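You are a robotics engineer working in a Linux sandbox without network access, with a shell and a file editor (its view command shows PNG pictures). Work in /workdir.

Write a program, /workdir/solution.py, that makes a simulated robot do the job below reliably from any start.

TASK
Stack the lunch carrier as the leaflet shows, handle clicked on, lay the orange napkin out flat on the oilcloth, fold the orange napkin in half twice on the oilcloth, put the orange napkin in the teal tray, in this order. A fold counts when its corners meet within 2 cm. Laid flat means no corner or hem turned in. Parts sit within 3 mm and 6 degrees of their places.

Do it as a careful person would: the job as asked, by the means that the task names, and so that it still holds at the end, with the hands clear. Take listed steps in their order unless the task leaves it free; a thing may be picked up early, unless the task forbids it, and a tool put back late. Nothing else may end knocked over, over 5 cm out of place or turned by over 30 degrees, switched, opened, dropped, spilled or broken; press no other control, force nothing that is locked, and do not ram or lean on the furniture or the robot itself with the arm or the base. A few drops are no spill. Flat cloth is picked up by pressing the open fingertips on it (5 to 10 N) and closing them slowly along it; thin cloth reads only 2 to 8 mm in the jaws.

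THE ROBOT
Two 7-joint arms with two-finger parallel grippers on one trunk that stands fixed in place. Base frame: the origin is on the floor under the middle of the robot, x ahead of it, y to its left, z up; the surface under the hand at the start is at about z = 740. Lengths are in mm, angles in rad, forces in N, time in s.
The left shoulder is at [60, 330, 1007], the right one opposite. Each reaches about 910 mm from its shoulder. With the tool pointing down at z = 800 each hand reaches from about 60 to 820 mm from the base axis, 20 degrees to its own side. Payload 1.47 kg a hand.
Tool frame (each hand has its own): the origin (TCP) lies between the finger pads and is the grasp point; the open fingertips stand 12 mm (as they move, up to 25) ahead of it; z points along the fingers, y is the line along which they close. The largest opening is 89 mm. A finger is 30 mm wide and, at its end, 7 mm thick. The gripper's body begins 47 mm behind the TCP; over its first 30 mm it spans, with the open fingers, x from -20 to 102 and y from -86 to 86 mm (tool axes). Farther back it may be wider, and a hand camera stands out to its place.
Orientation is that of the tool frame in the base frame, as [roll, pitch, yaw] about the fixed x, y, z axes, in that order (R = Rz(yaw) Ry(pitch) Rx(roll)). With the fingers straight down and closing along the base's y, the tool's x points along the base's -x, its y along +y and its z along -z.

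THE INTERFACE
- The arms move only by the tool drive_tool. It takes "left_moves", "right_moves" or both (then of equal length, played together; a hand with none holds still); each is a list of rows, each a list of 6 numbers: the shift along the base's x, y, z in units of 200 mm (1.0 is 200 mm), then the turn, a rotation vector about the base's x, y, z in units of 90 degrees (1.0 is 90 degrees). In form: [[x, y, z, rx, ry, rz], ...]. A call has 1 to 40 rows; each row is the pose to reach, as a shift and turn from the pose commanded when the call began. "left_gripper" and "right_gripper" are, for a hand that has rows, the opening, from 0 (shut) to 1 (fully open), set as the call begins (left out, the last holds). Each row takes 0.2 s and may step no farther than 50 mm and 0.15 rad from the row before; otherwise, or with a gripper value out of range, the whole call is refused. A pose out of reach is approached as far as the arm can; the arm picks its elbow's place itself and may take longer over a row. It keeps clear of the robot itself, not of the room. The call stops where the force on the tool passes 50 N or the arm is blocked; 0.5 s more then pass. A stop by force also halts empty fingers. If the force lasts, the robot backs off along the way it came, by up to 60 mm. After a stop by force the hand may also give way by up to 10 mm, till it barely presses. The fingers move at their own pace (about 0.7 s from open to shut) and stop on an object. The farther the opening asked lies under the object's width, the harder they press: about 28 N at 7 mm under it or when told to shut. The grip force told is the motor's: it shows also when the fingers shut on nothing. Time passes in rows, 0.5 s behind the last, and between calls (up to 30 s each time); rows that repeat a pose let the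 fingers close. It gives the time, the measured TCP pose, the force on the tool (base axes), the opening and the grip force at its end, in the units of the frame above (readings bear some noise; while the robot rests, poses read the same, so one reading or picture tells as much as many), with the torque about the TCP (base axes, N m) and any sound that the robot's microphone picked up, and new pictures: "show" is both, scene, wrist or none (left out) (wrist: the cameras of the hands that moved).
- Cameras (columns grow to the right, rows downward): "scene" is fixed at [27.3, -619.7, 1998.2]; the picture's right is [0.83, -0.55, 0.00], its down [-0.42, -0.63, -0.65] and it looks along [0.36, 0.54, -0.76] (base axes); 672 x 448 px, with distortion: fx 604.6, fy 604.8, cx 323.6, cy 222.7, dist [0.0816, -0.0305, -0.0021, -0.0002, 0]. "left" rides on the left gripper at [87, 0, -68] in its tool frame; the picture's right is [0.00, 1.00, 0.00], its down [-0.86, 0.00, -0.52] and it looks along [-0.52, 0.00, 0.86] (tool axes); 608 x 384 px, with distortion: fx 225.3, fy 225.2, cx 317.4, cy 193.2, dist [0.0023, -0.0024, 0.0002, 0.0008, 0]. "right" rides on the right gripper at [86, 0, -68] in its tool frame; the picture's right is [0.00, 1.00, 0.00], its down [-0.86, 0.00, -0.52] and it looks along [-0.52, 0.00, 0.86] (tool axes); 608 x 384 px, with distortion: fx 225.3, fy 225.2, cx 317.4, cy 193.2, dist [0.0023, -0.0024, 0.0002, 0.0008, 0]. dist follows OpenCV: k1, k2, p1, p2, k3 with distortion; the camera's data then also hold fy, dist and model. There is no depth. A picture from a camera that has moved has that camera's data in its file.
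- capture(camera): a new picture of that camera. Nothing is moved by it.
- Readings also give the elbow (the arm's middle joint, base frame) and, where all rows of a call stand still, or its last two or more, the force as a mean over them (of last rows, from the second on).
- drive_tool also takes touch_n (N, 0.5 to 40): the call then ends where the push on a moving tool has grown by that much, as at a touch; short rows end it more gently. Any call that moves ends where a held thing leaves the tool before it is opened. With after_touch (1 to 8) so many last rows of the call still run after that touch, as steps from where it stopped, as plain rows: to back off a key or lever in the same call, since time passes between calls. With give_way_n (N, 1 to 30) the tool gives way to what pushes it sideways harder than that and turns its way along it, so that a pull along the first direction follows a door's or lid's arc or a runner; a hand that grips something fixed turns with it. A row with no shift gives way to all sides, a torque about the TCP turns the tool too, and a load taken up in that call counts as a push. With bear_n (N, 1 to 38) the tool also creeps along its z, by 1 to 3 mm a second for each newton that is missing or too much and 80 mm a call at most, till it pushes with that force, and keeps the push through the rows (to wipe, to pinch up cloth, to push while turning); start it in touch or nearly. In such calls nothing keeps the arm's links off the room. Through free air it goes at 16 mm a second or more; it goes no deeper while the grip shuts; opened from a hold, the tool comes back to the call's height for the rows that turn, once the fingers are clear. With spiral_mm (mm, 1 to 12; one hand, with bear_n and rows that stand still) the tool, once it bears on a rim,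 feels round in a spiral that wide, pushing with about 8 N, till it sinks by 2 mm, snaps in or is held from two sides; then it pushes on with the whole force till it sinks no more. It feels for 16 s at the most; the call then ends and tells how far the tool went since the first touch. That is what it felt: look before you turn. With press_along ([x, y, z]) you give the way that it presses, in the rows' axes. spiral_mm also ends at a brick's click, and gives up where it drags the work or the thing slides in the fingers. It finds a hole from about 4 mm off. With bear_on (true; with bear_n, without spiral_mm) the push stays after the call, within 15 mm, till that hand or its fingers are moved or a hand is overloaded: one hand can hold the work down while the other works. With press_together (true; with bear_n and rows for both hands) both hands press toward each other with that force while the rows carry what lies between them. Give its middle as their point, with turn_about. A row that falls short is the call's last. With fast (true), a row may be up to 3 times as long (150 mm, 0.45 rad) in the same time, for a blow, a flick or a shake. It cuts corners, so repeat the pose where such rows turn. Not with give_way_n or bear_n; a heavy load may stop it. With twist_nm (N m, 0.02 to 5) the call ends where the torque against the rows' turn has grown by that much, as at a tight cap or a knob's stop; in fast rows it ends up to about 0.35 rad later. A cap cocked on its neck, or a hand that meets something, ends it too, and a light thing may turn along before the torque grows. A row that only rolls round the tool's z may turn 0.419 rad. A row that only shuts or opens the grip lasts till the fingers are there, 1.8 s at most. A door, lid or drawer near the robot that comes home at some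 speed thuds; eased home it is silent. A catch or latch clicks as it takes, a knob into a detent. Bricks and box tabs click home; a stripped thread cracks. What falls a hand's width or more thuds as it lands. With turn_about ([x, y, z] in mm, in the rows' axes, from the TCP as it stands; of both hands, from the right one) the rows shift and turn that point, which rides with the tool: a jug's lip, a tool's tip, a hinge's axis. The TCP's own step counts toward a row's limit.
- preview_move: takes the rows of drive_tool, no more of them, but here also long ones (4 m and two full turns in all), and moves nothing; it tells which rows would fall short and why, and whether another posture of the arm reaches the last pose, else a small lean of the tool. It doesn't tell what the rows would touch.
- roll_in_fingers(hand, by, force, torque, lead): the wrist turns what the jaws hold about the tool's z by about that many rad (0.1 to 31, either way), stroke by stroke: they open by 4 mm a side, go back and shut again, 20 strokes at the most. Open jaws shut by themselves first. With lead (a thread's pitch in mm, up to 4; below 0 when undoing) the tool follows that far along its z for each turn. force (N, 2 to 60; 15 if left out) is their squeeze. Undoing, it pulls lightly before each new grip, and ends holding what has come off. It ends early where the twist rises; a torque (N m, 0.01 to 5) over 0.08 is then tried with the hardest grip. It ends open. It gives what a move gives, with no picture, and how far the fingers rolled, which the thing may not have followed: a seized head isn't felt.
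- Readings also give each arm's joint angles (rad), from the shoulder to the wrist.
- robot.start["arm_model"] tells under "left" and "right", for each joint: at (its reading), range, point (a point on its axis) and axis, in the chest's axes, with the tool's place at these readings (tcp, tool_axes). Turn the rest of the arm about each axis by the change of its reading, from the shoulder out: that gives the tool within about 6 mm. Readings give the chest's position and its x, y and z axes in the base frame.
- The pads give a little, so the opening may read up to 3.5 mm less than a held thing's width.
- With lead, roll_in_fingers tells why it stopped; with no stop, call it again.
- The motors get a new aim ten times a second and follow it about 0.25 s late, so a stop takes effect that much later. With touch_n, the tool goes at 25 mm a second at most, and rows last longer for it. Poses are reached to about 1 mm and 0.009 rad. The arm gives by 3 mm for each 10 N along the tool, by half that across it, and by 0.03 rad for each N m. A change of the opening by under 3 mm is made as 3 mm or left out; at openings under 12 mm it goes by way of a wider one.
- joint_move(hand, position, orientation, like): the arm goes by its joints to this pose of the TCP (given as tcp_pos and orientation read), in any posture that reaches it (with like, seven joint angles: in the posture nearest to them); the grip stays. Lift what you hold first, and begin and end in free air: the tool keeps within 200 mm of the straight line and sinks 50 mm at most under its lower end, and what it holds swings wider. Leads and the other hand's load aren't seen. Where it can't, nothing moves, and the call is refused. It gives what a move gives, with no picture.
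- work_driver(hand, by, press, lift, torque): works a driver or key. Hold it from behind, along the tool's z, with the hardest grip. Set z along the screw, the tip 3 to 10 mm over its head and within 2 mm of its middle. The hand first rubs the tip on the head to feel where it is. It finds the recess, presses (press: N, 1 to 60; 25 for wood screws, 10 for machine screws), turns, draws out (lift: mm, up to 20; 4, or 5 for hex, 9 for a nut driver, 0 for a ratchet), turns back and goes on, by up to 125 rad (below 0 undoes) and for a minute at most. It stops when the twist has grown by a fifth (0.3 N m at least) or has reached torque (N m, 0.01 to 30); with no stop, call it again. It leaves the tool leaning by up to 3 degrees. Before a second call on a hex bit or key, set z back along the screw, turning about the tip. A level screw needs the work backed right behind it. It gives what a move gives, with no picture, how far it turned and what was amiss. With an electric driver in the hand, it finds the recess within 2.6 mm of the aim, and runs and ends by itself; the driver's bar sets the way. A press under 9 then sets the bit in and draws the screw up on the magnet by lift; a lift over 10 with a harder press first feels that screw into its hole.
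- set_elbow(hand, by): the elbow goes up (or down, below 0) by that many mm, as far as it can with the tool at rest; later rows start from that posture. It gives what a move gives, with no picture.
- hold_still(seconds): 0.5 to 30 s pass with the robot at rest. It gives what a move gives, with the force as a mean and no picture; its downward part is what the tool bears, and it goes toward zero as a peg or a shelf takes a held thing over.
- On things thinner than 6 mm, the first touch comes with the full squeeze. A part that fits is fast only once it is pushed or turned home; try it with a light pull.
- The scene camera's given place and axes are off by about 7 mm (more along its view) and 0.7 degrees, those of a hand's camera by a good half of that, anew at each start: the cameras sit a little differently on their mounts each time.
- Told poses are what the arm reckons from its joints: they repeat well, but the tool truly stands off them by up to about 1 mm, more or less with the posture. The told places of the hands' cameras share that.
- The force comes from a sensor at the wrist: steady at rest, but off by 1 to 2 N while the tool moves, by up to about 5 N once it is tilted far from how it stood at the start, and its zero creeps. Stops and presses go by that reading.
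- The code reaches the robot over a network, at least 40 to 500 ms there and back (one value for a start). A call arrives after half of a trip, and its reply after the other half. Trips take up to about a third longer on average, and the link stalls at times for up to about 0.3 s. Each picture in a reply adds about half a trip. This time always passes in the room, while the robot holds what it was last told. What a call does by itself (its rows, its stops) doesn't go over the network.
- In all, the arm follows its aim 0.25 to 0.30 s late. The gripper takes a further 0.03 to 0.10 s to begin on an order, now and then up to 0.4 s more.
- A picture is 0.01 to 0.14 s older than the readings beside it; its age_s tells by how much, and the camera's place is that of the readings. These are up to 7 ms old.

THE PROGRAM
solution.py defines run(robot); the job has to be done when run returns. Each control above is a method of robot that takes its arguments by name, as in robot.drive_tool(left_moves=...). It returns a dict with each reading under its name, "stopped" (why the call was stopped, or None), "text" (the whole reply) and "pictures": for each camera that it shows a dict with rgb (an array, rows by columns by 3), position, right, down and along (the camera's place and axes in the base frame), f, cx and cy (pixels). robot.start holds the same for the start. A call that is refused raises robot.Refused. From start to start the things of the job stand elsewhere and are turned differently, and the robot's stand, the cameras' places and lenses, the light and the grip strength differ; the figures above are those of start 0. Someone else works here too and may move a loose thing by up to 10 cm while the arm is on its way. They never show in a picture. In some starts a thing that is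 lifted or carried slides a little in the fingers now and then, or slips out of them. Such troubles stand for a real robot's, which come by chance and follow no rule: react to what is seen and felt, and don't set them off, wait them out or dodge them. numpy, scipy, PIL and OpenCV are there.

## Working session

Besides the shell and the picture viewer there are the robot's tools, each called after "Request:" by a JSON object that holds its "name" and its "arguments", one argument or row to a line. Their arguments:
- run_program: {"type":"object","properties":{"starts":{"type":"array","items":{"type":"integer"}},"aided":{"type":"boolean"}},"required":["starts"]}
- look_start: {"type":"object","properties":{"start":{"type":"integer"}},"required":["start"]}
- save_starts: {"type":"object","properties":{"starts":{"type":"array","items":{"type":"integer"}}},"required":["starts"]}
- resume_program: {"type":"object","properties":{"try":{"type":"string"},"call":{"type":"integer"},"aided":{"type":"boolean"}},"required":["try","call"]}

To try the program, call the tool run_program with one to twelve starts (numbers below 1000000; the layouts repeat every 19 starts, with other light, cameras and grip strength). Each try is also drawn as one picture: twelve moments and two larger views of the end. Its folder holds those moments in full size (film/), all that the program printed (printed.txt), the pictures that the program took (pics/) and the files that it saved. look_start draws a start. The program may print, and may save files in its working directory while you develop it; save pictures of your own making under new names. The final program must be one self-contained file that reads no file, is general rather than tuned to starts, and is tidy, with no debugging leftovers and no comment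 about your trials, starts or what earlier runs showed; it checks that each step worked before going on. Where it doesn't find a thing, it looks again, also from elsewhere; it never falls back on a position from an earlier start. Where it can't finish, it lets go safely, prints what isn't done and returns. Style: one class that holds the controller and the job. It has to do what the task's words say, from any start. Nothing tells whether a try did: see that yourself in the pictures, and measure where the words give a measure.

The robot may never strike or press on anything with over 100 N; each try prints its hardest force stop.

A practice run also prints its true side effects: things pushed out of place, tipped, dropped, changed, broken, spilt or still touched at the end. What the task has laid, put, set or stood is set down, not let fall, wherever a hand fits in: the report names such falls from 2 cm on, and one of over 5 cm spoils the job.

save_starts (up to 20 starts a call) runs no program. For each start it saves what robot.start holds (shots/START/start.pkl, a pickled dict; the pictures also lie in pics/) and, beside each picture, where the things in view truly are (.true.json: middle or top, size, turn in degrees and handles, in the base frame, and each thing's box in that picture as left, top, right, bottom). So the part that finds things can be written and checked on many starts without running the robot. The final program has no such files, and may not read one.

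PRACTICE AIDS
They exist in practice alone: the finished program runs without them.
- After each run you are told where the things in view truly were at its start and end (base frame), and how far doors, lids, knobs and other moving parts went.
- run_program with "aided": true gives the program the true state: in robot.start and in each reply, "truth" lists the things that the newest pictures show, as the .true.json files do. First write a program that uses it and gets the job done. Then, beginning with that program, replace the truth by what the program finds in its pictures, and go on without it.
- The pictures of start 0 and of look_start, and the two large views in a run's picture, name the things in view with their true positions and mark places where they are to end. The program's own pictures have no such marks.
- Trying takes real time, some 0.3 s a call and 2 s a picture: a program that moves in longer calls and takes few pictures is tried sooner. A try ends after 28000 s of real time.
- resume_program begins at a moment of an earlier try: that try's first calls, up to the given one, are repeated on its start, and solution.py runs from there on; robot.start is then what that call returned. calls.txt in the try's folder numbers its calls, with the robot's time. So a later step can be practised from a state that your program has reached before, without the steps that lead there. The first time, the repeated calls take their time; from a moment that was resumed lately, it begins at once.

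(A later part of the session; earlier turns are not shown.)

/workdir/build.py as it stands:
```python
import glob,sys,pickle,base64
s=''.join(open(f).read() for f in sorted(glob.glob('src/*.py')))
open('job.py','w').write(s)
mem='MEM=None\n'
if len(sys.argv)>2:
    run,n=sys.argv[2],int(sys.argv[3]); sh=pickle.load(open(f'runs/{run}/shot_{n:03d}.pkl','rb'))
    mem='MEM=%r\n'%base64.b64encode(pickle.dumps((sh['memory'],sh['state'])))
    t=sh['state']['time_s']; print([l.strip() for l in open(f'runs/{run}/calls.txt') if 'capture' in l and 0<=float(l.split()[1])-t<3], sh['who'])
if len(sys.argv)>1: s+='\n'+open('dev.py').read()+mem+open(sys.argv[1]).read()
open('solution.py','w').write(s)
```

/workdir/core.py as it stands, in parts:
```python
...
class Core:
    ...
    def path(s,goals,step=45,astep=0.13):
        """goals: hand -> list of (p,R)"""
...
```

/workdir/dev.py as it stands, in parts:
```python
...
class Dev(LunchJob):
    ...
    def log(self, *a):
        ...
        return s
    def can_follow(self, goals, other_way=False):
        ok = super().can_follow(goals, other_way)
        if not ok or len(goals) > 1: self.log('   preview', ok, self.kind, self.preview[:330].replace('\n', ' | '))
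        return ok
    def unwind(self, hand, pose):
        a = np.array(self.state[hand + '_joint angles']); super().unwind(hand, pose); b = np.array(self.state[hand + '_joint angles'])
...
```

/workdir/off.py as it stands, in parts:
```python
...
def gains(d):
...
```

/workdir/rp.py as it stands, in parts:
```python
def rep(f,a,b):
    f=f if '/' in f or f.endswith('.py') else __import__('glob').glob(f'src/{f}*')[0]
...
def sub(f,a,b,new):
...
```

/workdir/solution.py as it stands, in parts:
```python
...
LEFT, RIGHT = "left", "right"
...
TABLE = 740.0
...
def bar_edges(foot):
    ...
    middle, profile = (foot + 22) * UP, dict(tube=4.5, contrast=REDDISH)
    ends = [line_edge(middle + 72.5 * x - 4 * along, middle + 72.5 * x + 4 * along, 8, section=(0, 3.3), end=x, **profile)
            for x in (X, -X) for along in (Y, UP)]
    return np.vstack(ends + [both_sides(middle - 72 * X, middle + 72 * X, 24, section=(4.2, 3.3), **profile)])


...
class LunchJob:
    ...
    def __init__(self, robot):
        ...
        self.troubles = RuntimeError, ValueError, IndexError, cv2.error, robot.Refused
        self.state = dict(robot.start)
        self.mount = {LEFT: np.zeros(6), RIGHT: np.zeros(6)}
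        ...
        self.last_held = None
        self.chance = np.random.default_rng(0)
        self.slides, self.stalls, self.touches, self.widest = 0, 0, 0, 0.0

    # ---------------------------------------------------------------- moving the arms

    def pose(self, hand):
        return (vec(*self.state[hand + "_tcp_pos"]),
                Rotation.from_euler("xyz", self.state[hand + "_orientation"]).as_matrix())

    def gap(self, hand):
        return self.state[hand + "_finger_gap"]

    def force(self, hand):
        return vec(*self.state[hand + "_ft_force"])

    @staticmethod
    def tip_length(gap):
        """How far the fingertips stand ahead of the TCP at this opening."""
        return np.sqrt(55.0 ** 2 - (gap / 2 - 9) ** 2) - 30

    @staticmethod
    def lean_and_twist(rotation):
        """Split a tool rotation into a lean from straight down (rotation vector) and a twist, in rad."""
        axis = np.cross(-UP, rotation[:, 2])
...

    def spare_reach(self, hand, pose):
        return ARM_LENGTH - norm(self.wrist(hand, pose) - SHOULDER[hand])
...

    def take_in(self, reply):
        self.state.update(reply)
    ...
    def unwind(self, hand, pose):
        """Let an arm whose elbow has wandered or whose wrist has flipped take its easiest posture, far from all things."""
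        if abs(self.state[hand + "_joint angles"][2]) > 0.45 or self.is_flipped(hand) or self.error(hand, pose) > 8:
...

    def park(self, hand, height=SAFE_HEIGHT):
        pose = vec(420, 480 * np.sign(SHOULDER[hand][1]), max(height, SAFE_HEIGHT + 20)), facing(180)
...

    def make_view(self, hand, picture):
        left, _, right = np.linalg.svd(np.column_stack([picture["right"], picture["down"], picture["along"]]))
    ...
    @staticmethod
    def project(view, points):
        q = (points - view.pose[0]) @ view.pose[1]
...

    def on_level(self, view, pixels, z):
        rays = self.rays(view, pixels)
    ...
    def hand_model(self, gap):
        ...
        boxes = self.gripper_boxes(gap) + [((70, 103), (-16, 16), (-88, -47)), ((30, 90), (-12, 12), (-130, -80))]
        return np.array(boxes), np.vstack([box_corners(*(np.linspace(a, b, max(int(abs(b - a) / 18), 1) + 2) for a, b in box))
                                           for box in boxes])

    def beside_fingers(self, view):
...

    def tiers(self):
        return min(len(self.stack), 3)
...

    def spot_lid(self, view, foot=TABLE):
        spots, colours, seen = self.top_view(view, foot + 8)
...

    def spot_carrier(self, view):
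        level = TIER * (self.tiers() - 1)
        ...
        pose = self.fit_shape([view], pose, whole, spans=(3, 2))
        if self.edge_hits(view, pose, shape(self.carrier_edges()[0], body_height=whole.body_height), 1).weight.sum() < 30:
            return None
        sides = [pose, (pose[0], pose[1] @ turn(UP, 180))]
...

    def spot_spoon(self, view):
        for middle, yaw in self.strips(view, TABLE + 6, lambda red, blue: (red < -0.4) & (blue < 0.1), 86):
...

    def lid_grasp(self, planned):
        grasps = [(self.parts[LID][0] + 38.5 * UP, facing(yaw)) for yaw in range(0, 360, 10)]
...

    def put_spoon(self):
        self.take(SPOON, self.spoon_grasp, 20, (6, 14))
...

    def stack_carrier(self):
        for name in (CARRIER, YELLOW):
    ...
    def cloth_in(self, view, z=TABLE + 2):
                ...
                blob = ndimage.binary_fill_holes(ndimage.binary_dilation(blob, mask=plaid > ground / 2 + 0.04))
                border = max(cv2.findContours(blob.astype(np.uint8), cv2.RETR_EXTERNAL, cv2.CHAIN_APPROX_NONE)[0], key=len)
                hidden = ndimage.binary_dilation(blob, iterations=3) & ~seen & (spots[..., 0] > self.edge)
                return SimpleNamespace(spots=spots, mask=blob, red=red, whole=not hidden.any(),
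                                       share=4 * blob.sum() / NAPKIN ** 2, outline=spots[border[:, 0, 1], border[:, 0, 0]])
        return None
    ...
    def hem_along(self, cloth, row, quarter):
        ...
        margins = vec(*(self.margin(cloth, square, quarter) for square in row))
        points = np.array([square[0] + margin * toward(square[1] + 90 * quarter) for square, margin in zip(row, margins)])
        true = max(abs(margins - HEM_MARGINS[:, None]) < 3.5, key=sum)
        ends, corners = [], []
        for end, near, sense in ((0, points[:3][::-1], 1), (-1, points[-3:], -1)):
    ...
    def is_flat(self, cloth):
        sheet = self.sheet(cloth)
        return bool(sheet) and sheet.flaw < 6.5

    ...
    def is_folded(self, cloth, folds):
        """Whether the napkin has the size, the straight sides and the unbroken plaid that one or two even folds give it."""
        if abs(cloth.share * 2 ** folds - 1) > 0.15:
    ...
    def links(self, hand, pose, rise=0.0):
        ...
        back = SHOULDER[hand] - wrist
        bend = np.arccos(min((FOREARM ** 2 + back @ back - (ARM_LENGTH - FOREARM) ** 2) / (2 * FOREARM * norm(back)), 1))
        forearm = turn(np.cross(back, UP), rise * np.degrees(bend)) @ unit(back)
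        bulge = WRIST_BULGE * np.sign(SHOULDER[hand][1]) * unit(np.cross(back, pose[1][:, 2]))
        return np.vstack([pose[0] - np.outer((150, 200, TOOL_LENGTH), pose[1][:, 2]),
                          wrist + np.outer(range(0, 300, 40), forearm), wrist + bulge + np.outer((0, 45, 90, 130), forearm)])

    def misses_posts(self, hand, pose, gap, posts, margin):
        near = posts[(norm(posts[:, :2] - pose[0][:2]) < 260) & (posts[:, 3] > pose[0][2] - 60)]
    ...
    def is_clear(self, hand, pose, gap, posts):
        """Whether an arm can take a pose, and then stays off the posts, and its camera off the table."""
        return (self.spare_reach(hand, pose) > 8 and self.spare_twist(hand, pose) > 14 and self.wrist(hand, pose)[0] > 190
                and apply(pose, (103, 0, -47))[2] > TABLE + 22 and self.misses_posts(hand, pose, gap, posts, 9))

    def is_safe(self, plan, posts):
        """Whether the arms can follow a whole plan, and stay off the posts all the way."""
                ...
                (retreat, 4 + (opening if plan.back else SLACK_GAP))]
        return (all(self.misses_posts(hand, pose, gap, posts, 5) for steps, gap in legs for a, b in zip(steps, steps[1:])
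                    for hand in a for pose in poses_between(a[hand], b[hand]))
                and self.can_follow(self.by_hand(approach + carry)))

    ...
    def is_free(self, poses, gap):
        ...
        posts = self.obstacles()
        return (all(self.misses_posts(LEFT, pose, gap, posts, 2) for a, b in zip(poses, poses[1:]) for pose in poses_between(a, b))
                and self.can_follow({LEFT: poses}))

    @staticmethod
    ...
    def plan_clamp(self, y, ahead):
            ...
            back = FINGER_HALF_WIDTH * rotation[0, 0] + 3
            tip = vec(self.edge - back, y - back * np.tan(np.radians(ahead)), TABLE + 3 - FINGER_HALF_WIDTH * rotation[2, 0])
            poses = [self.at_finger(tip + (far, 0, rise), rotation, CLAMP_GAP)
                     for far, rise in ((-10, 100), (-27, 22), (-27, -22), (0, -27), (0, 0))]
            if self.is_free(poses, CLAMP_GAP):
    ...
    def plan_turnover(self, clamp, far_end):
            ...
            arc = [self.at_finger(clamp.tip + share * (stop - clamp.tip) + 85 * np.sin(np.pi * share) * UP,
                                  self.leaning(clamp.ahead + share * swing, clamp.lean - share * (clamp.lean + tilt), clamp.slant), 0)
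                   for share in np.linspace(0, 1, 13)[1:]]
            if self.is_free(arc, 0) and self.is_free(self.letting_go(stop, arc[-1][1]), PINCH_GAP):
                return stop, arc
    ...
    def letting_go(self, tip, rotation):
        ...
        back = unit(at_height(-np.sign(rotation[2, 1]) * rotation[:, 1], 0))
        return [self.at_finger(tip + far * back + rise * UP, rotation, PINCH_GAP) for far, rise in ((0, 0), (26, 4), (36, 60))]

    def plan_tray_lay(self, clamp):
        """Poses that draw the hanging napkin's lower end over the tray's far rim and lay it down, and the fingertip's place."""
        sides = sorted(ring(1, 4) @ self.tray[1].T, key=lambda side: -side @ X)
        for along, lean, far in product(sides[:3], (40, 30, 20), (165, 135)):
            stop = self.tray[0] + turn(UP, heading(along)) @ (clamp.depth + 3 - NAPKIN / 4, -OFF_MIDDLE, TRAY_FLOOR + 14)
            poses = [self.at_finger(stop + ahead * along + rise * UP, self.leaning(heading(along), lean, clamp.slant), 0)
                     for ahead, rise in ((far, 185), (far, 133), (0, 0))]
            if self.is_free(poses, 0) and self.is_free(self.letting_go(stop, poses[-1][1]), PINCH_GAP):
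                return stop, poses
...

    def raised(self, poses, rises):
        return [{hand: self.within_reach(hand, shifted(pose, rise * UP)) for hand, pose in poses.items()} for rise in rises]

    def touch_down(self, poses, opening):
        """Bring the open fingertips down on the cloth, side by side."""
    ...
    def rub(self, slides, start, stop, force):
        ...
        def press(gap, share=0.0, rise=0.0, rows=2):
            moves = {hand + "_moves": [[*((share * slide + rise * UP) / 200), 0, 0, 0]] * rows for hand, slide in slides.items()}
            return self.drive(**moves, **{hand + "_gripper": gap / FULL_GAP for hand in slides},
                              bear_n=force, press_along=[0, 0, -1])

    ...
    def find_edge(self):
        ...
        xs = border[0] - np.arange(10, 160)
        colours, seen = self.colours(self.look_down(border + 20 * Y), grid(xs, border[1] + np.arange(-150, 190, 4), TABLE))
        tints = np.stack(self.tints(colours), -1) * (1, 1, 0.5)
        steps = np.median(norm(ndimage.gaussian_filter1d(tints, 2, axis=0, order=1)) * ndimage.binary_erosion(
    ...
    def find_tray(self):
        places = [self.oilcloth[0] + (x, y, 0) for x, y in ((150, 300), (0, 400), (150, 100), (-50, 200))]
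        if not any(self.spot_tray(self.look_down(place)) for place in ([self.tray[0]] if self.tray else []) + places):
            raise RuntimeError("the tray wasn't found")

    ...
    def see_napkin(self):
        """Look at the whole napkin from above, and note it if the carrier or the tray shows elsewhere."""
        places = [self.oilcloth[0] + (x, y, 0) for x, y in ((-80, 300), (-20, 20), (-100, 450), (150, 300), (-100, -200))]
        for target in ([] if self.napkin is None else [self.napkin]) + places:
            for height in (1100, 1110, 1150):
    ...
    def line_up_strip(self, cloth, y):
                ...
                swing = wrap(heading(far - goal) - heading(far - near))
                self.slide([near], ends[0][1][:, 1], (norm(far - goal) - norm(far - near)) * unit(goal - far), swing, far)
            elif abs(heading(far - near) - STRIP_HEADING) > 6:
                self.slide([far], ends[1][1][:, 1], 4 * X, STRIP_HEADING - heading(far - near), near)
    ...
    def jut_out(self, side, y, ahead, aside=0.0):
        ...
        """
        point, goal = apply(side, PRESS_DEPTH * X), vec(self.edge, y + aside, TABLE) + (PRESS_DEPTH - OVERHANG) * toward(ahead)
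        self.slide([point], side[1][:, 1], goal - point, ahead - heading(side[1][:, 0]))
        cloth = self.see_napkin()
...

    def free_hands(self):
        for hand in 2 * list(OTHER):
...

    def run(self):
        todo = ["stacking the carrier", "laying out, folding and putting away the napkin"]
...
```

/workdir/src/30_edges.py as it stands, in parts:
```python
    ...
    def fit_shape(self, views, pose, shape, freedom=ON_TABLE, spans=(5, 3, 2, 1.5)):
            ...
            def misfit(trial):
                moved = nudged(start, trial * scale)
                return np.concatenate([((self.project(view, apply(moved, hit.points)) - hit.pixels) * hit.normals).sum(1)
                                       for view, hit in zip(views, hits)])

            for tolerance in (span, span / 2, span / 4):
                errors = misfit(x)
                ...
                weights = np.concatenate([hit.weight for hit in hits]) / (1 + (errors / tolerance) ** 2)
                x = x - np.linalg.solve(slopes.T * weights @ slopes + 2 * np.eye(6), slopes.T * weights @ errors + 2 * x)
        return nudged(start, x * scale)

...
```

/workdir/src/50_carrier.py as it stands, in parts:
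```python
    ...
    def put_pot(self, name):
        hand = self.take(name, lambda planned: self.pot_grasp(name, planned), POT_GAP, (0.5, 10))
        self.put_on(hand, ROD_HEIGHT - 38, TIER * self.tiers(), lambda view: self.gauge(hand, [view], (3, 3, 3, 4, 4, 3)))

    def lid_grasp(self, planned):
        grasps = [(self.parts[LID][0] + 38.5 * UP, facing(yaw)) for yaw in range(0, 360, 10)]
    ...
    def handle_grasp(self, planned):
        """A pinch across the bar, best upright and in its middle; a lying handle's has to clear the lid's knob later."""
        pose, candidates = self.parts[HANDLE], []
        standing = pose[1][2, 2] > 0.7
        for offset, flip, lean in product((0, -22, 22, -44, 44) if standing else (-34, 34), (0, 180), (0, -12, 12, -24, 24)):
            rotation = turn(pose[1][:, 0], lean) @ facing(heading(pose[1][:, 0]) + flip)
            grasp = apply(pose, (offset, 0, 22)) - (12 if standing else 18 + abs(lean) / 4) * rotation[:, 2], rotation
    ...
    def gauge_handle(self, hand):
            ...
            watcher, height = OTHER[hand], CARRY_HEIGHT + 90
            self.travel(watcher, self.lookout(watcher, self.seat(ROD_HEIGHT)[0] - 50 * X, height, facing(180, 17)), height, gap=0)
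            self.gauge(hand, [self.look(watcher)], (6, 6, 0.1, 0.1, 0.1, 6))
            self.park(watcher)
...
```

```bash
cd /workdir; cat > tmp/tidy2.py <<'E'
import sys; sys.path.insert(0,'.')
from rp import *
rep('00','''    ends = [line_edge(middle + 72.5 * x - 4 * along, middle + 72.5 * x + 4 * along, 8, section=(0, 3.3), end=x, **profile)
            for x in (X, -X) for along in (Y, UP)]
''','''    ends = [line_edge(middle + 72.5 * x - 4 * along, middle + 72.5 * x + 4 * along, 8,
                      section=(0, 3.3), end=x, **profile) for x in (X, -X) for along in (Y, UP)]
''')
rep('10','"""Let an arm whose elbow has wandered or whose wrist has flipped take its easiest posture, far from all things."""',
 '"""In free air, let an arm whose elbow has wandered or whose wrist has flipped take its easiest posture."""')
rep('20','''        return np.array(boxes), np.vstack([box_corners(*(np.linspace(a, b, max(int(abs(b - a) / 18), 1) + 2) for a, b in box))
                                           for box in boxes])
''','''        points = [box_corners(*(np.linspace(a, b, max(int(abs(b - a) / 18), 1) + 2) for a, b in box)) for box in boxes]
        return np.array(boxes), np.vstack(points)
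''')
rep('30','''                return np.concatenate([((self.project(view, apply(moved, hit.points)) - hit.pixels) * hit.normals).sum(1)
                                       for view, hit in zip(views, hits)])
''','''                return np.concatenate([
                    ((self.project(view, apply(moved, hit.points)) - hit.pixels) * hit.normals).sum(1)
                    for view, hit in zip(views, hits)])
''')
rep('30','''                x = x - np.linalg.solve(slopes.T * weights @ slopes + 2 * np.eye(6), slopes.T * weights @ errors + 2 * x)
''','''                weighted = slopes.T * weights
                x = x - np.linalg.solve(weighted @ slopes + 2 * np.eye(6), weighted @ errors + 2 * x)
''')
rep('40','''        if self.edge_hits(view, pose, shape(self.carrier_edges()[0], body_height=whole.body_height), 1).weight.sum() < 30:
''','''        upper = shape(self.carrier_edges()[0], body_height=whole.body_height)
        if self.edge_hits(view, pose, upper, 1).weight.sum() < 30:
''')
rep('50','''        self.put_on(hand, ROD_HEIGHT - 38, TIER * self.tiers(), lambda view: self.gauge(hand, [view], (3, 3, 3, 4, 4, 3)))
''','''        self.put_on(hand, ROD_HEIGHT - 38, TIER * self.tiers(),
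                    lambda view: self.gauge(hand, [view], (3, 3, 3, 4, 4, 3)))
''')
rep('50','''"""A pinch across the bar, best upright and in its middle; a lying handle's has to clear the lid's knob later."""''',
 '''"""A pinch across the bar, best upright and in its middle; if it lies, off its middle to clear the knob."""''')
rep('50','''        for offset, flip, lean in product((0, -22, 22, -44, 44) if standing else (-34, 34), (0, 180), (0, -12, 12, -24, 24)):
''','''        offsets = (0, -22, 22, -44, 44) if standing else (-34, 34)
        for offset, flip, lean in product(offsets, (0, 180), (0, -12, 12, -24, 24)):
''')
rep('50','''            self.travel(watcher, self.lookout(watcher, self.seat(ROD_HEIGHT)[0] - 50 * X, height, facing(180, 17)), height, gap=0)
''','''            above = self.lookout(watcher, self.seat(ROD_HEIGHT)[0] - 50 * X, height, facing(180, 17))
            self.travel(watcher, above, height, gap=0)
''')
rep('60','''                border = max(cv2.findContours(blob.astype(np.uint8), cv2.RETR_EXTERNAL, cv2.CHAIN_APPROX_NONE)[0], key=len)
''','''                borders = cv2.findContours(blob.astype(np.uint8), cv2.RETR_EXTERNAL, cv2.CHAIN_APPROX_NONE)[0]
                columns, rows = max(borders, key=len)[:, 0].T
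''')
rep('60','outline=spots[border[:, 0, 1], border[:, 0, 0]])','outline=spots[rows, columns])')
rep('60','''        points = np.array([square[0] + margin * toward(square[1] + 90 * quarter) for square, margin in zip(row, margins)])
''','''        points = np.array([square[0] + margin * toward(square[1] + 90 * quarter)
                           for square, margin in zip(row, margins)])
''')
rep('60','"""Whether the napkin has the size, the straight sides and the unbroken plaid that one or two even folds give it."""',
 '"""Whether the napkin has the size, the straight sides and the unbroken plaid of one or two even folds."""')
rep('70','''        bend = np.arccos(min((FOREARM ** 2 + back @ back - (ARM_LENGTH - FOREARM) ** 2) / (2 * FOREARM * norm(back)), 1))
''','''        cosine = (FOREARM ** 2 + back @ back - (ARM_LENGTH - FOREARM) ** 2) / (2 * FOREARM * norm(back))
        bend = np.arccos(min(cosine, 1))
''')
rep('70','''                          wrist + np.outer(range(0, 300, 40), forearm), wrist + bulge + np.outer((0, 45, 90, 130), forearm)])
''','''                          wrist + np.outer(range(0, 300, 40), forearm),
                          wrist + bulge + np.outer((0, 45, 90, 130), forearm)])
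''')
rep('70','''        return (self.spare_reach(hand, pose) > 8 and self.spare_twist(hand, pose) > 14 and self.wrist(hand, pose)[0] > 190
                and apply(pose, (103, 0, -47))[2] > TABLE + 22 and self.misses_posts(hand, pose, gap, posts, 9))
''','''        return (self.spare_reach(hand, pose) > 8 and self.spare_twist(hand, pose) > 14
                and self.wrist(hand, pose)[0] > 190 and apply(pose, (103, 0, -47))[2] > TABLE + 22
                and self.misses_posts(hand, pose, gap, posts, 9))
''')
rep('70','''        return (all(self.misses_posts(hand, pose, gap, posts, 5) for steps, gap in legs for a, b in zip(steps, steps[1:])
                    for hand in a for pose in poses_between(a[hand], b[hand]))
''','''        return (all(self.misses_posts(hand, pose, gap, posts, 5) for steps, gap in legs
                    for a, b in zip(steps, steps[1:]) for hand in a for pose in poses_between(a[hand], b[hand]))
''')
rep('70','''        return (all(self.misses_posts(LEFT, pose, gap, posts, 2) for a, b in zip(poses, poses[1:]) for pose in poses_between(a, b))
                and self.can_follow({LEFT: poses}))
''','''        way = [pose for a, b in zip(poses, poses[1:]) for pose in poses_between(a, b)]
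        return all(self.misses_posts(LEFT, pose, gap, posts, 2) for pose in way) and self.can_follow({LEFT: poses})
''')
rep('70','''            tip = vec(self.edge - back, y - back * np.tan(np.radians(ahead)), TABLE + 3 - FINGER_HALF_WIDTH * rotation[2, 0])
''','''            tip = vec(self.edge - back, y - back * np.tan(np.radians(ahead)),
                      TABLE + 3 - FINGER_HALF_WIDTH * rotation[2, 0])
''')
rep('70','''                                  self.leaning(clamp.ahead + share * swing, clamp.lean - share * (clamp.lean + tilt), clamp.slant), 0)
''','''                                  self.leaning(clamp.ahead + share * swing, clamp.lean - share * (clamp.lean + tilt),
                                               clamp.slant), 0)
''')
rep('70','''        return [self.at_finger(tip + far * back + rise * UP, rotation, PINCH_GAP) for far, rise in ((0, 0), (26, 4), (36, 60))]
''','''        return [self.at_finger(tip + far * back + rise * UP, rotation, PINCH_GAP)
                for far, rise in ((0, 0), (26, 4), (36, 60))]
''')
rep('70','''"""Poses that draw the hanging napkin's lower end over the tray's far rim and lay it down, and the fingertip's place."""''',
 '''"""The fingertip's place in the tray, and poses that draw the napkin over the far rim and lay it down."""''')
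rep('70','''            stop = self.tray[0] + turn(UP, heading(along)) @ (clamp.depth + 3 - NAPKIN / 4, -OFF_MIDDLE, TRAY_FLOOR + 14)
            poses = [self.at_finger(stop + ahead * along + rise * UP, self.leaning(heading(along), lean, clamp.slant), 0)
''','''            frame, rotation = (self.tray[0], turn(UP, heading(along))), self.leaning(heading(along), lean, clamp.slant)
            stop = apply(frame, (clamp.depth + 3 - NAPKIN / 4, -OFF_MIDDLE, TRAY_FLOOR + 14))
            poses = [self.at_finger(stop + ahead * along + rise * UP, rotation, 0)
''')
rep('70','self.is_free(self.letting_go(stop, poses[-1][1]), PINCH_GAP)','self.is_free(self.letting_go(stop, rotation), PINCH_GAP)')
rep('70','''        return [{hand: self.within_reach(hand, shifted(pose, rise * UP)) for hand, pose in poses.items()} for rise in rises]
''','''        return [{hand: self.within_reach(hand, shifted(pose, rise * UP)) for hand, pose in poses.items()}
                for rise in rises]
''')
rep('70','''            moves = {hand + "_moves": [[*((share * slide + rise * UP) / 200), 0, 0, 0]] * rows for hand, slide in slides.items()}
''','''            moves = {hand + "_moves": [[*((share * slide + rise * UP) / 200), 0, 0, 0]] * rows
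                     for hand, slide in slides.items()}
''')
rep('80','''        colours, seen = self.colours(self.look_down(border + 20 * Y), grid(xs, border[1] + np.arange(-150, 190, 4), TABLE))
''','''        spots = grid(xs, border[1] + np.arange(-150, 190, 4), TABLE)
        colours, seen = self.colours(self.look_down(border + 20 * Y), spots)
''')
rep('80','''        places = [self.oilcloth[0] + (x, y, 0) for x, y in ((-80, 300), (-20, 20), (-100, 450), (150, 300), (-100, -200))]
''','''        places = [self.oilcloth[0] + (x, y, 0)
                  for x, y in ((-80, 300), (-20, 20), (-100, 450), (150, 300), (-100, -200))]
''')
rep('80','''                self.slide([near], ends[0][1][:, 1], (norm(far - goal) - norm(far - near)) * unit(goal - far), swing, far)
''','''                by = (norm(far - goal) - norm(far - near)) * unit(goal - far)
                self.slide([near], ends[0][1][:, 1], by, swing, far)
''')
rep('80','''        point, goal = apply(side, PRESS_DEPTH * X), vec(self.edge, y + aside, TABLE) + (PRESS_DEPTH - OVERHANG) * toward(ahead)
''','''        point = apply(side, PRESS_DEPTH * X)
        goal = vec(self.edge, y + aside, TABLE) + (PRESS_DEPTH - OVERHANG) * toward(ahead)
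''')
# dev hook for previews
s=open('dev.py').read()
a=s.index("    def can_follow"); b=s.index("    def unwind")
s=s[:a]+'''    def can_follow(self, goals, other_way=False):
        ok = super().can_follow(goals, other_way)
        if not ok or len(goals) > 1: self.log('   preview', ok)
        return ok
'''+s[b:]
open('dev.py','w').write(s)
E
python tmp/tidy2.py; awk 'length>120{print FILENAME":"FNR": "$0}' src/*.py; python build.py; python -c "import solution"; diff -r bak/src_085 src | grep -c '^[<>]'; grep -n "^$" src/30_edges.py | tail -2; tail -c 200 src/50_carrier.py | cat -A | tail -3; grep -n -B2 "# ------" solution.py | grep -v '^--' | awk 'NR%3!=0' | cut -c1-80
```

```text
158
62:
68:
                     lambda: SPOON not in self.parts and self.spoon_is_in())$
        self.stack.append(SPOON)$
$
284-        self.slides, self.stalls, self.touches, self.widest = 0, 0, 0, 0.0
285-
487-            self.go(hand, pose)
488-        self.unwind(hand, pose)
599-        return [labels == k for k in np.argsort(-sizes) if k and sizes[k] >=
600-
710-        self.solve_mounts(sightings)
711-
778-        return poses[np.argmax(ndimage.uniform_filter1d(scores, 3, mode="nea
779-
974-            raise RuntimeError(f"the {name} wasn't found")
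975-
1106-        self.held[hand] = None
1107-
1330-
1331-
1539-                and squares >= SQUARES ** 2 / 2 ** folds - 1)
1540-
1785-        return sorted(options, key=lambda option: sum(norm(self.tilt(pose))
1786-
1879-            self.release(plan.grips, opening)
1880-
1941-        raise RuntimeError("the napkin wasn't found")
1942-
2096-            self.lay(self.spreading_plans(cloth))
2097-
2259-        raise RuntimeError(f"the napkin isn't {steps[done][1]}")
2260-
```

```bash
cd /workdir; cat > tmp/tidy3.py <<'E'
import sys,glob; sys.path.insert(0,'.')
from rp import *
for k,f in enumerate(sorted(glob.glob('src/*.py'))):
    s=open(f).read().strip('\n')+'\n'
    open(f,'w').write(('\n' if k else '')+s)
sub('00','        self.state = dict(robot.start)',None,'''        self.chance = np.random.default_rng(0)

        # The robot: its newest readings, the poses last commanded, what it has heard, and what each hand holds.
        self.state = dict(robot.start)
        self.aim = {}
        self.sounds = ""
        self.held = {LEFT: None, RIGHT: None}

        # The hands' cameras: how far they sit off their told places, and their colour gains.
        self.mount = {LEFT: np.zeros(6), RIGHT: np.zeros(6)}
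        self.gains = {}

        # The things: where they were last seen, and what stands on the carrier.
        self.oilcloth = self.edge = self.napkin = self.tray = None
        self.parts = {}
        self.stack = [CARRIER]

        # Spreading the napkin: the pinches that failed and where it was held last; how often in a row it was slid,
        # got no wider, or was nearly open; and the largest share of it that has shown.
        self.misses, self.last_held = [], None
        self.slides = self.stalls = self.touches = 0
        self.widest = 0.0
''')
def doc(f,sig,text): rep(f,sig+'\n',sig+'\n        """'+text+'"""\n')
doc('10','    def spare_reach(self, hand, pose):',"How much farther the arm could stretch at this pose.")
doc('10','    def take_in(self, reply):',"Note the readings and sounds of a reply; returns why the call was stopped, or None.")
doc('10','    def park(self, hand, height=SAFE_HEIGHT):',"Take the hand aside, high over its own end of the table.")
doc('20','    def make_view(self, hand, picture):',"A hand's picture with its camera's true pose, its colours balanced, and a mask of what isn't gripper.")
doc('20','    def project(view, points):',"The pixels at which points show.")
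doc('20','    def on_level(self, view, pixels, z):',"The points at a height that show at some pixels.")
doc('40','    def tiers(self):',"How many pots stand on each other in the carrier, its own included.")
doc('40','    def spot_lid(self, view, foot=TABLE):',"The lid lying at a height, found as a pale disc with a dark knob.")
doc('40','    def spot_carrier(self, view):',"The carrier with all that should be stacked on it so far; the socket tells which way round it stands.")
doc('40','    def spot_spoon(self, view):',"The lying spoon, found by its green grip; the bowl tells which way it points.")
doc('50','    def lid_grasp(self, planned):',"A pinch on the knob, from above.")
doc('50','    def put_spoon(self):',"Stand the spoon in the socket on the carrier's side, bowl up.")
doc('50','    def stack_carrier(self):',"Put the parts on in the leaflet's order, and check each before the next.")
doc('70','    def misses_posts(self, hand, pose, gap, posts, margin):',"Whether an arm and its gripper stay off the posts at a pose.")
doc('70','    def raised(self, poses, rises):',"A stance, lifted by each of some heights.")
doc('90','    def free_hands(self):',"Set down whatever part a hand still holds, with two tries each.")
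doc('90','    def run(self):',"Do the whole job; where it can't be finished, let go safely and say what isn't done.")
rep('60','sheet.flaw < 6.5','sheet.flaw < 5.6')
E
python tmp/tidy3.py; awk 'length>120{print FILENAME":"FNR": "$0}' src/*.py; python build.py; python -c "import solution"; wc solution.py
```

```text
  2324  15040 126123 solution.py
```

Request:
{"name": "run_program", "arguments": {
  "starts": [100,101]
}}

```text
start 100: the program ran to its end; ended at 761 s after 456 calls; force stops 0; side effects: none; picture: runs/086_start100/film.png
truly, at the start (base frame, mm): lunch carrier middle [548.0, 20.0, 835.0], turned -90.0 degrees; red lunch pot middle [392.0, 101.0, 767.0], turned -98.0 degrees; yellow lunch pot middle [695.0, 65.0, 767.0], turned -90.0 degrees; carrier lid middle [470.0, -132.0, 754.0], turned -90.0 degrees; lunch spoon middle [659.0, -163.0, 746.0], turned 90.0 degrees; carrier handle middle [673.0, -96.0, 755.0], turned -2.0 degrees; orange napkin middle [444.0, 621.0, 766.0], its own corners [[482.0, 629.0, 741.0], [464.0, 523.0, 741.0], [489.0, 564.0, 778.0], [406.0, 643.0, 742.0]], 17% lying open; oilcloth top [540.0, 320.0, 740.0], turned -90.0 degrees; lunch tray top [690.0, 640.0, 744.0], turned -90.0 degrees; red stave middle [568.0, -267.0, 814.0], turned -90.0 degrees; blue stave middle [614.0, -267.0, 814.0], turned -90.0 degrees; white stave middle [660.0, -267.0, 814.0], turned -90.0 degrees
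truly, at the end (base frame, mm): lunch carrier middle [549.0, 20.0, 835.0], turned -90.0 degrees; red lunch pot middle [566.0, 22.0, 815.0], turned -90.0 degrees; yellow lunch pot middle [565.0, 22.0, 863.0], turned -90.0 degrees; carrier lid middle [565.0, 22.0, 898.0], turned 17.0 degrees; lunch spoon middle [485.0, 20.0, 819.0], turned -90.0 degrees; carrier handle middle [565.0, 21.0, 932.0], turned 90.0 degrees; orange napkin middle [687.0, 634.0, 747.0], its own corners [[611.0, 564.0, 749.0], [612.0, 561.0, 750.0], [613.0, 563.0, 751.0], [615.0, 563.0, 745.0]], 26% lying open; oilcloth top [540.0, 320.0, 740.0], turned -90.0 degrees; lunch tray top [690.0, 640.0, 744.0], turned -90.0 degrees; white stave middle [568.0, -423.0, 814.0], turned -90.0 degrees; blue stave middle [568.0, -345.0, 814.0], turned -90.0 degrees; red stave middle [614.0, -423.0, 814.0], turned -90.0 degrees; tension hoop middle [444.0, -334.0, 748.0], turned -60.0 degrees; drum base middle [544.0, -595.0, 840.0], turned -90.0 degrees; white stave middle [614.0, -345.0, 814.0], turned -90.0 degrees; blue stave middle [660.0, -423.0, 814.0], turned -90.0 degrees
Done: the carrier is stacked, and the napkin lies folded in the tray.

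start 101: the program ran to its end; ended at 879 s after 515 calls; force stops 0; side effects: none; picture: runs/086_start101/film.png
truly, at the start (base frame, mm): lunch carrier middle [548.0, -13.0, 835.0], turned -88.0 degrees; red lunch pot middle [391.0, -13.0, 767.0], turned -91.0 degrees; yellow lunch pot middle [700.0, -21.0, 767.0], turned -85.0 degrees; carrier lid middle [385.0, -178.0, 754.0], turned -93.0 degrees; lunch spoon middle [677.0, -214.0, 746.0], turned 94.0 degrees; carrier handle middle [663.0, -146.0, 755.0], turned 8.0 degrees; orange napkin middle [472.0, 577.0, 762.0], its own corners [[507.0, 579.0, 741.0], [477.0, 460.0, 741.0], [522.0, 566.0, 766.0], [403.0, 708.0, 754.0]], 20% lying open; oilcloth top [540.0, 270.0, 740.0], turned -90.0 degrees; lunch tray top [690.0, 590.0, 744.0], turned -90.0 degrees
truly, at the end (base frame, mm): lunch carrier middle [551.0, -11.0, 835.0], turned -86.0 degrees; red lunch pot middle [567.0, -10.0, 815.0], turned -86.0 degrees; yellow lunch pot middle [568.0, -10.0, 863.0], turned -86.0 degrees; carrier lid middle [569.0, -11.0, 898.0], turned -160.0 degrees; lunch spoon middle [487.0, -16.0, 819.0], turned -87.0 degrees; carrier handle middle [568.0, -10.0, 932.0], turned 94.0 degrees; orange napkin middle [686.0, 584.0, 747.0], its own corners [[608.0, 511.0, 749.0], [611.0, 513.0, 751.0], [612.0, 513.0, 745.0], [611.0, 512.0, 746.0]], 26% lying open; oilcloth top [540.0, 270.0, 740.0], turned -90.0 degrees; lunch tray top [690.0, 590.0, 744.0], turned -90.0 degrees; white stave middle [568.0, -473.0, 814.0], turned -90.0 degrees; blue stave middle [568.0, -395.0, 814.0], turned -90.0 degrees; red stave middle [614.0, -473.0, 814.0], turned -90.0 degrees; tension hoop middle [444.0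, -383.0, 748.0], turned -60.0 degrees; white stave middle [614.0, -395.0, 814.0], turned -90.0 degrees; red stave middle [568.0, -317.0, 814.0], turned -90.0 degrees; blue stave middle [660.0, -473.0, 814.0], turned -90.0 degrees
Trouble: the right arm was stopped: stopped in row 4 (right hand): the held thing left the tool; the commanded pose is now the measured one
Done: the carrier is stacked, and the napkin lies folded in the tray.
```

View /workdir/runs/086_start101/film.png

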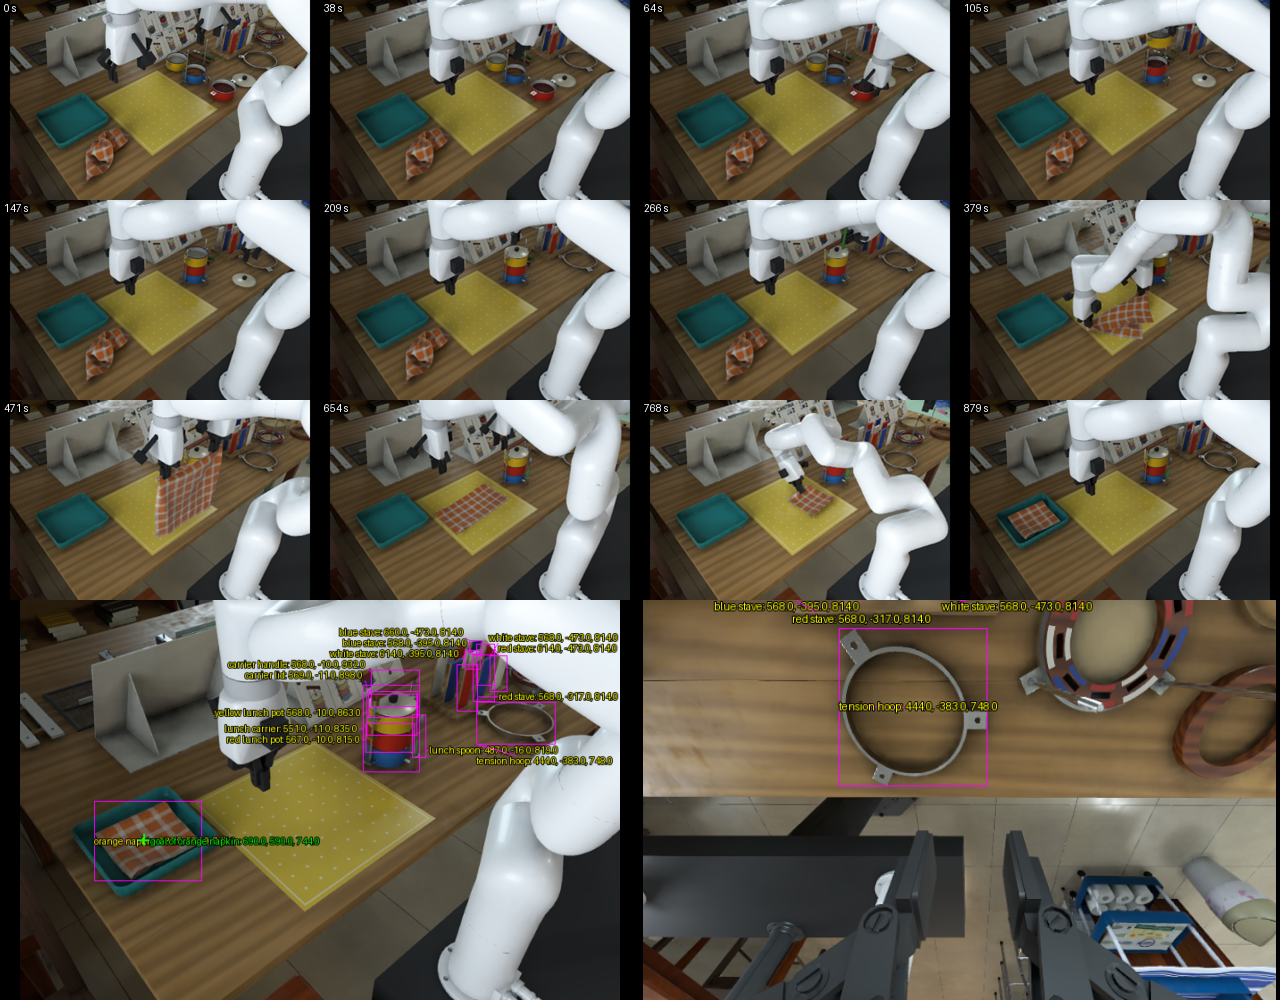

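```bash
cd /workdir; ls runs/086_start101 runs/086_start101/film; ls runs/086_start101/pics | tail -8; ls runs/086_start101/pics | wc -l; cat runs/086_start101/pics/$(ls runs/086_start101/pics | grep json | tail -1); head -5 runs/086_start101/calls.txt | cut -c1-300; cat off.py
```

```text
runs/086_start101:
calls.txt
film
film.png
pics
printed.txt
solution.py

runs/086_start101/film:
00_0s.png
01_38s.png
02_64s.png
03_105s.png
04_147s.png
05_209s.png
06_266s.png
07_379s.png
08_471s.png
09_654s.png
10_768s.png
11_879s.png
516_left.json
516_left.png
529_left.json
529_left.png
542_left.json
542_left.png
561_left.json
561_left.png
138
{"position": [660.3, 590.4, 1189.2], "right": [-0.0018, -1.0, 0.0056], "down": [-0.97, 0.0031, 0.2431], "along": [-0.2431, -0.005, -0.97], "f": 225.3, "cx": 317.4, "cy": 193.2, "fy": 225.2, "dist": [0.0023, -0.0024, 0.0002, 0.0008, 0], "model": "radial", "age_s": 0.038}1 4.4 s drive_tool
2 6.3 s drive_tool
3 6.4 s preview_move
4 8.6 s drive_tool
5 8.8 s capture
from tl import *
import subprocess,types,glob as G
open('job.py','w').write(''.join(open(f).read() for f in sorted(G.glob('src/*.py'))))
from job import *
np.set_printoptions(precision=2,suppress=True,linewidth=170)
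def J(): return LunchJob(types.SimpleNamespace(start={},Refused=KeyError))
def VW(j,s,h):
    j.state.update(s['state']); return j.make_view(h,s['pic'])
def img(v): return np.ascontiguousarray(v.image[:,:,::-1]).clip(0,255).astype(np.uint8)
def calib(run):
    j=J(); si=[]
    for n in 'calL0 calL1 calL2 calR0 calR1 calR2 survey car red yel'.split():
        v=VW(j,S(run,n),LEFT if 'L' in n else RIGHT); r=j.camera_from_dots(v)
        if r: si.append((v,*r))
    j.solve_mounts(si); j.si=si; return j
import os
def cal(run):
    f=f'tmp/cal_{run}.pkl'
    if not os.path.exists(f):
        j=calib(run); pickle.dump((j.mount,j.oilcloth),open(f,'wb'))
    j=J(); j.mount,j.oilcloth=pickle.load(open(f,'rb')); return j
def over(j,v,pose,sh,half=90,k=3,centre=None,span=1.5):
    _,px,n,seen=j.trace(v,pose,sh); h=j.edge_hits(v,pose,sh,span)
    u=j.project(v,apply(pose,sh.edges[:,:3].mean(0)) if centre is None else centre); u=np.clip(u,0,[608,384]); x0,y0=int(u[0])-half,int(u[1])-half
    im=cv2.copyMakeBorder(img(v),300,300,300,300,0)[y0+300:y0+300+2*half,x0+300:x0+300+2*half]
    im=cv2.resize(im,None,fx=k,fy=k,interpolation=cv2.INTER_CUBIC)
    for p,s,w in zip((px-[x0,y0]+.5)*k-.5,seen,h.weight):
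        if s: cv2.circle(im,(int(round(p[0])),int(round(p[1]))),1,(0,255,0) if w>.5 else (255,0,255),-1)
    return im
RUNS=[f'007_start{k}' for k in (4,8,12,13,15,16,25,28)]
def TR(run): return pickle.load(open(f'runs/{run}/truth.pkl','rb'))
@lru_cache(None)
def gains(d):
    j=J()
    for n in range(12):
        if os.path.exists(f'{d}/shot_{n:03d}.pkl'):
            s=pickle.load(open(f'{d}/shot_{n:03d}.pkl','rb')); j.state.update(s['state']); j.make_view(s['hand'],s['pic'])
    return j.gains
def L(run,n):
    s=pickle.load(open(glob.glob(f'runs/{run}{"" if "_" in run else "*"}/shot_{n:03d}.pkl')[0],'rb')); j=J(); vars(j).update(s['memory']); j.state.update(s['state']); j.shot=s; j.edge=j.edge or (j.oilcloth[0][0]-240 if j.oilcloth else 300)
    if n>12 and not j.gains: j.gains=gains(glob.glob(f'runs/{run}{"" if "_" in run else "*"}')[0])
    return j,j.make_view(s['hand'],s['pic'])
def film(run,ns,cols=3,scale=1,**k):
    ims=[]
    for n in ns:
        j,v=L(run,n); im=bgr(j.shot['pic']); cv2.putText(im,f"{n} {v.hand[0]} {j.shot['who'][-40:]}",(5,378),0,0.5,(0,0,255),1); ims.append(im)
    mont(ims,cols,scale=scale,**k)
def top(j,v,x=(280,800),y=(-60,660),outline=True,truth=True,z=TABLE+2):
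    spots,col,seen=j.top_view(v,z)
    a=np.ascontiguousarray(col[...,::-1].clip(0,255).astype(np.uint8))
    c=j.cloth_in(v) if outline else None
    if c:
        for p in c.outline[::2]: a[int((p[0]-280)/2),int((p[1]+460)/2)]=(255,0,0)
    a=np.ascontiguousarray(a[(x[0]-280)//2:(x[1]-280)//2,(y[0]+460)//2:(y[1]+460)//2][::-1,::-1])
    t={t['name']:t for t in j.shot.get('truth') or []}.get('orange napkin')
    if truth and t:
        for k,p in enumerate(t['own_corners']):
            u=(int((y[1]-p[1])/2),int((x[1]-p[0])/2)); cv2.circle(a,u,3,(0,255,0),1); cv2.putText(a,str(k),(u[0]+3,u[1]-3),0,0.4,(0,80,0),1)
    return a
def shots(run,key=''):
    out=[]
    for f in sorted(glob.glob(f'runs/{run}/shot_*.pkl')):
        if key in pickle.load(open(f,'rb'))['who']: out.append(int(f[-7:-4]))
    return out
def tops(runs,key,cols=None,scale=1,skip=0,**k):
    rows=[[top(*L(r,n),**k) for n in shots(r,key)[skip:]] for r in runs]
    w=cols or max(map(len,rows)); ims=[]
    for row in rows: ims+=row+[np.zeros((1,1,3),np.uint8)]*(-len(row)%w)
    mont(ims,w,scale=scale)
def crops(run,ns,cols=4,box=(170,130,440,330),scale=1.6):
    ims=[]
    for n in ns:
        j,v=L(run,n); im=np.ascontiguousarray(bgr(j.shot['pic'])[box[1]:box[3],box[0]:box[2]]); cv2.putText(im,f"{n}{v.hand[0]}",(3,12),0,0.4,(255,0,0),1); ims.append(im)
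    mont(ims,cols,scale=scale)
def scenes(run,ns=None,cols=3,box=(130,60,400,330),scale=2):
    fs=sorted(glob.glob(f'runs/{run}/pics/*scene.png')); fs=fs if ns is None else [fs[n] for n in ns]
    mont([cv2.imread(f)[box[1]:box[3],box[0]:box[2]] for f in fs],cols,scale=scale)
def parse(j,v,x=(280,780),y=(20,560),k=1.5,z=TABLE+2,label=''):
    sp=grid(np.arange(x[1],x[0],-2/k),np.arange(y[1],y[0],-2/k),z); col,_=j.colours(v,sp); a=np.ascontiguousarray(col[...,::-1].clip(0,255).astype(np.uint8))
    P=lambda p:(int(round((y[1]-p[1])*k/2)),int(round((x[1]-p[0])*k/2)))
    c=j.cloth_in(v,z)
    if c:
        for p in c.outline[::2]: cv2.circle(a,P(p),0,(255,0,0))
        for n,f in enumerate(j.facets(c)):
            for (i,m),s in f.items():
                cv2.circle(a,P(s[0]),2,(0,0,0),-1)
                for key in ((i+1,m),(i,m+1)):
                    if key in f: cv2.line(a,P(s[0]),P(f[key][0]),[(0,0,0),(160,0,0),(0,120,0),(160,0,160)][n%4])
        for h in j.hems(c):
            cv2.polylines(a,[np.array([P(p) for p in h.points])],False,(255,0,255) if h.true>0.7 else (0,0,255),2 if h.true>0.4 else 1)
            for e,ok in zip((0,-1),h.corners):
                if ok>0.5: cv2.circle(a,P(h.points[e]),5,(255,0,255),1)
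    t={t['name']:t for t in j.shot.get('truth') or []}.get('orange napkin')
    for n,p in enumerate(t['own_corners'] if t else []): cv2.circle(a,P(p),2,(0,255,0) if p[2]<743 else (255,255,0),-1)
    cv2.putText(a,label+('' if c and c.whole else ' cut'),(3,12),0,0.45,(255,255,255),1)
    return a
def seq(runs,key='see_napkin',cols=9,k=0.8,skip=0,upto=99,x=(280,760),y=(-210,330)):
    ims=[]
    for r in runs:
        ns=shots(r,key); ns=[n for n in ns if n+1 not in ns or L(r,n+1)[0].state['time_s']-L(r,n)[0].state['time_s']>15][skip:upto]; row=[]
        for n in ns:
            j,v=L(r,n); oy=j.oilcloth[0][1]; ox=j.oilcloth[0][0]-540; a=parse(j,v,x=(x[0]+ox,x[1]+ox),y=(oy+y[0],oy+y[1]),k=k,label=f'{r[9:]}:{n} {getattr(j,"kind","")[:5]}'); row.append(a)
        ims+=row+[np.zeros((1,1,3),np.uint8)]*(-len(row)%cols)
    mont(ims,cols)
def zoom(items,cols=4,k=2.6,x=(-215,185),y=(-160,220),over=False):
    ims=[]
    for r,n in items:
        j,v=L(r,n); O=j.oilcloth[0]; xx=(O[0]+x[0],O[0]+x[1]); yy=(O[1]+y[0],O[1]+y[1])
        if over: ims.append(parse(j,v,x=xx,y=yy,k=k,label=f'{r}:{n}')); continue
        v.image=j.shot['pic']['rgb'].astype(np.float32)
        sp=grid(np.arange(xx[1],xx[0],-2/k),np.arange(yy[1],yy[0],-2/k),TABLE+2); col,_=j.colours(v,sp); a=np.ascontiguousarray((1.25*col[...,::-1]).clip(0,255).astype(np.uint8))
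        t={t['name']:t for t in j.shot.get('truth') or []}.get('orange napkin')
        for p in t['own_corners'] if t else []: cv2.circle(a,(int((yy[1]-p[1])*k/2),int((xx[1]-p[0])*k/2)),2,(0,255,0) if p[2]<742 else (255,255,0),-1)
        cv2.putText(a,f'{r}:{n} {getattr(j,"kind","")} {getattr(j,"note","")}',(3,12),0,0.45,(255,255,255),1); ims.append(a)
    mont(ims,cols)
def recs(run):
    out=[]
    for l in open(f'runs/{run}/log.txt'):
        if ' REC ' in l:
            p=[x.strip() for x in l.split(' REC ')[1].split('|')]; out.append(dict(run=run,tag=p[0],kind=p[1],note=p[2],open=float(p[3].split()[1]),shot=int(p[4].split()[1])))
    return out
def after(r):
    """the last picture of the look that follows a record"""
    n=r['shot']; t=L(r['run'],n)[0].state['time_s']
    while os.path.exists(f"runs/{r['run']}/shot_{n+1:03d}.pkl") and L(r['run'],n+1)[0].state['time_s']-t<9: n+=1
    return n
def tiles(rs,cols=6,k=1.6,x=(-235,175),y=(-165,225),name='tmp/a.png'):
    ims=[]
    for r in rs:
        if r is None: ims.append(np.zeros((1,1,3),np.uint8)); continue
        j,v=L(r['run'],after(r)); O=j.oilcloth[0]; xx=(O[0]+x[0],O[0]+x[1]); yy=(O[1]+y[0],O[1]+y[1])
        v.image=j.shot['pic']['rgb'].astype(np.float32)
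        sp=grid(np.arange(xx[1],xx[0],-2/k),np.arange(yy[1],yy[0],-2/k),TABLE+2); col,_=j.colours(v,sp); col*=150/np.percentile(col[...,0],80); a=np.ascontiguousarray((1.15*col[...,::-1]).clip(0,255).astype(np.uint8))
        t={t['name']:t for t in j.shot.get('truth') or []}.get('orange napkin')
        for p in t['own_corners'] if t else []: cv2.circle(a,(int((yy[1]-p[1])*k/2),int((xx[1]-p[0])*k/2)),2,(0,255,0) if p[2]<742 else (255,255,0),-1)
        cv2.putText(a,f"{r['run'][9:]}:{r['tag']} {r['open']} {r['kind'][-12:]} {r['note'][:18]}",(2,11),0,0.38,(255,255,255),1); ims.append(a)
    mont(ims,cols)
def allrecs(n): return [r for d in sorted(glob.glob(f'runs/{n}_*')) for r in recs(d[5:])]
def close(items,k=2.6,half=150,cols=6):
    ims=[]
    for r,n in items:
        j,v=L(r,n); t={t['name']:t for t in j.shot.get('truth') or []}.get('orange napkin'); m=np.array(t['centre']) if t else j.napkin
        v.image=j.shot['pic']['rgb'].astype(np.float32); xx=(m[0]-half,m[0]+half); yy=(m[1]-half,m[1]+half)
        sp=grid(np.arange(xx[1],xx[0],-2/k),np.arange(yy[1],yy[0],-2/k),TABLE+5); col,_=j.colours(v,sp); a=np.ascontiguousarray((1.2*col[...,::-1]).clip(0,255).astype(np.uint8))
        for p in t['own_corners'] if t else []: cv2.circle(a,(int((yy[1]-p[1])*k/2),int((xx[1]-p[0])*k/2)),2,(0,255,0) if p[2]<743 else (255,255,0),-1)
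        cv2.putText(a,f'{r}:{n}',(3,12),0,0.45,(255,255,255),1); ims.append(a)
    mont(ims,min(cols,len(ims)))
def story(r,wrist=(),scene=slice(None),cols=4,box=(150,100,330,235),k=2.4):
    ims=[]
    for f in sorted(glob.glob(f'runs/{r}/pics/*scene.png'))[scene]: ims.append(cv2.resize(cv2.imread(f)[box[1]:box[3],box[0]:box[2]],None,fx=k,fy=k,interpolation=cv2.INTER_CUBIC))
    for n in wrist:
        j,v=L(r,n); ims.append(cv2.resize(bgr(j.shot['pic'])[90:360,130:490],None,fx=1.2,fy=1.2,interpolation=cv2.INTER_CUBIC))
    mont(ims,cols)
```

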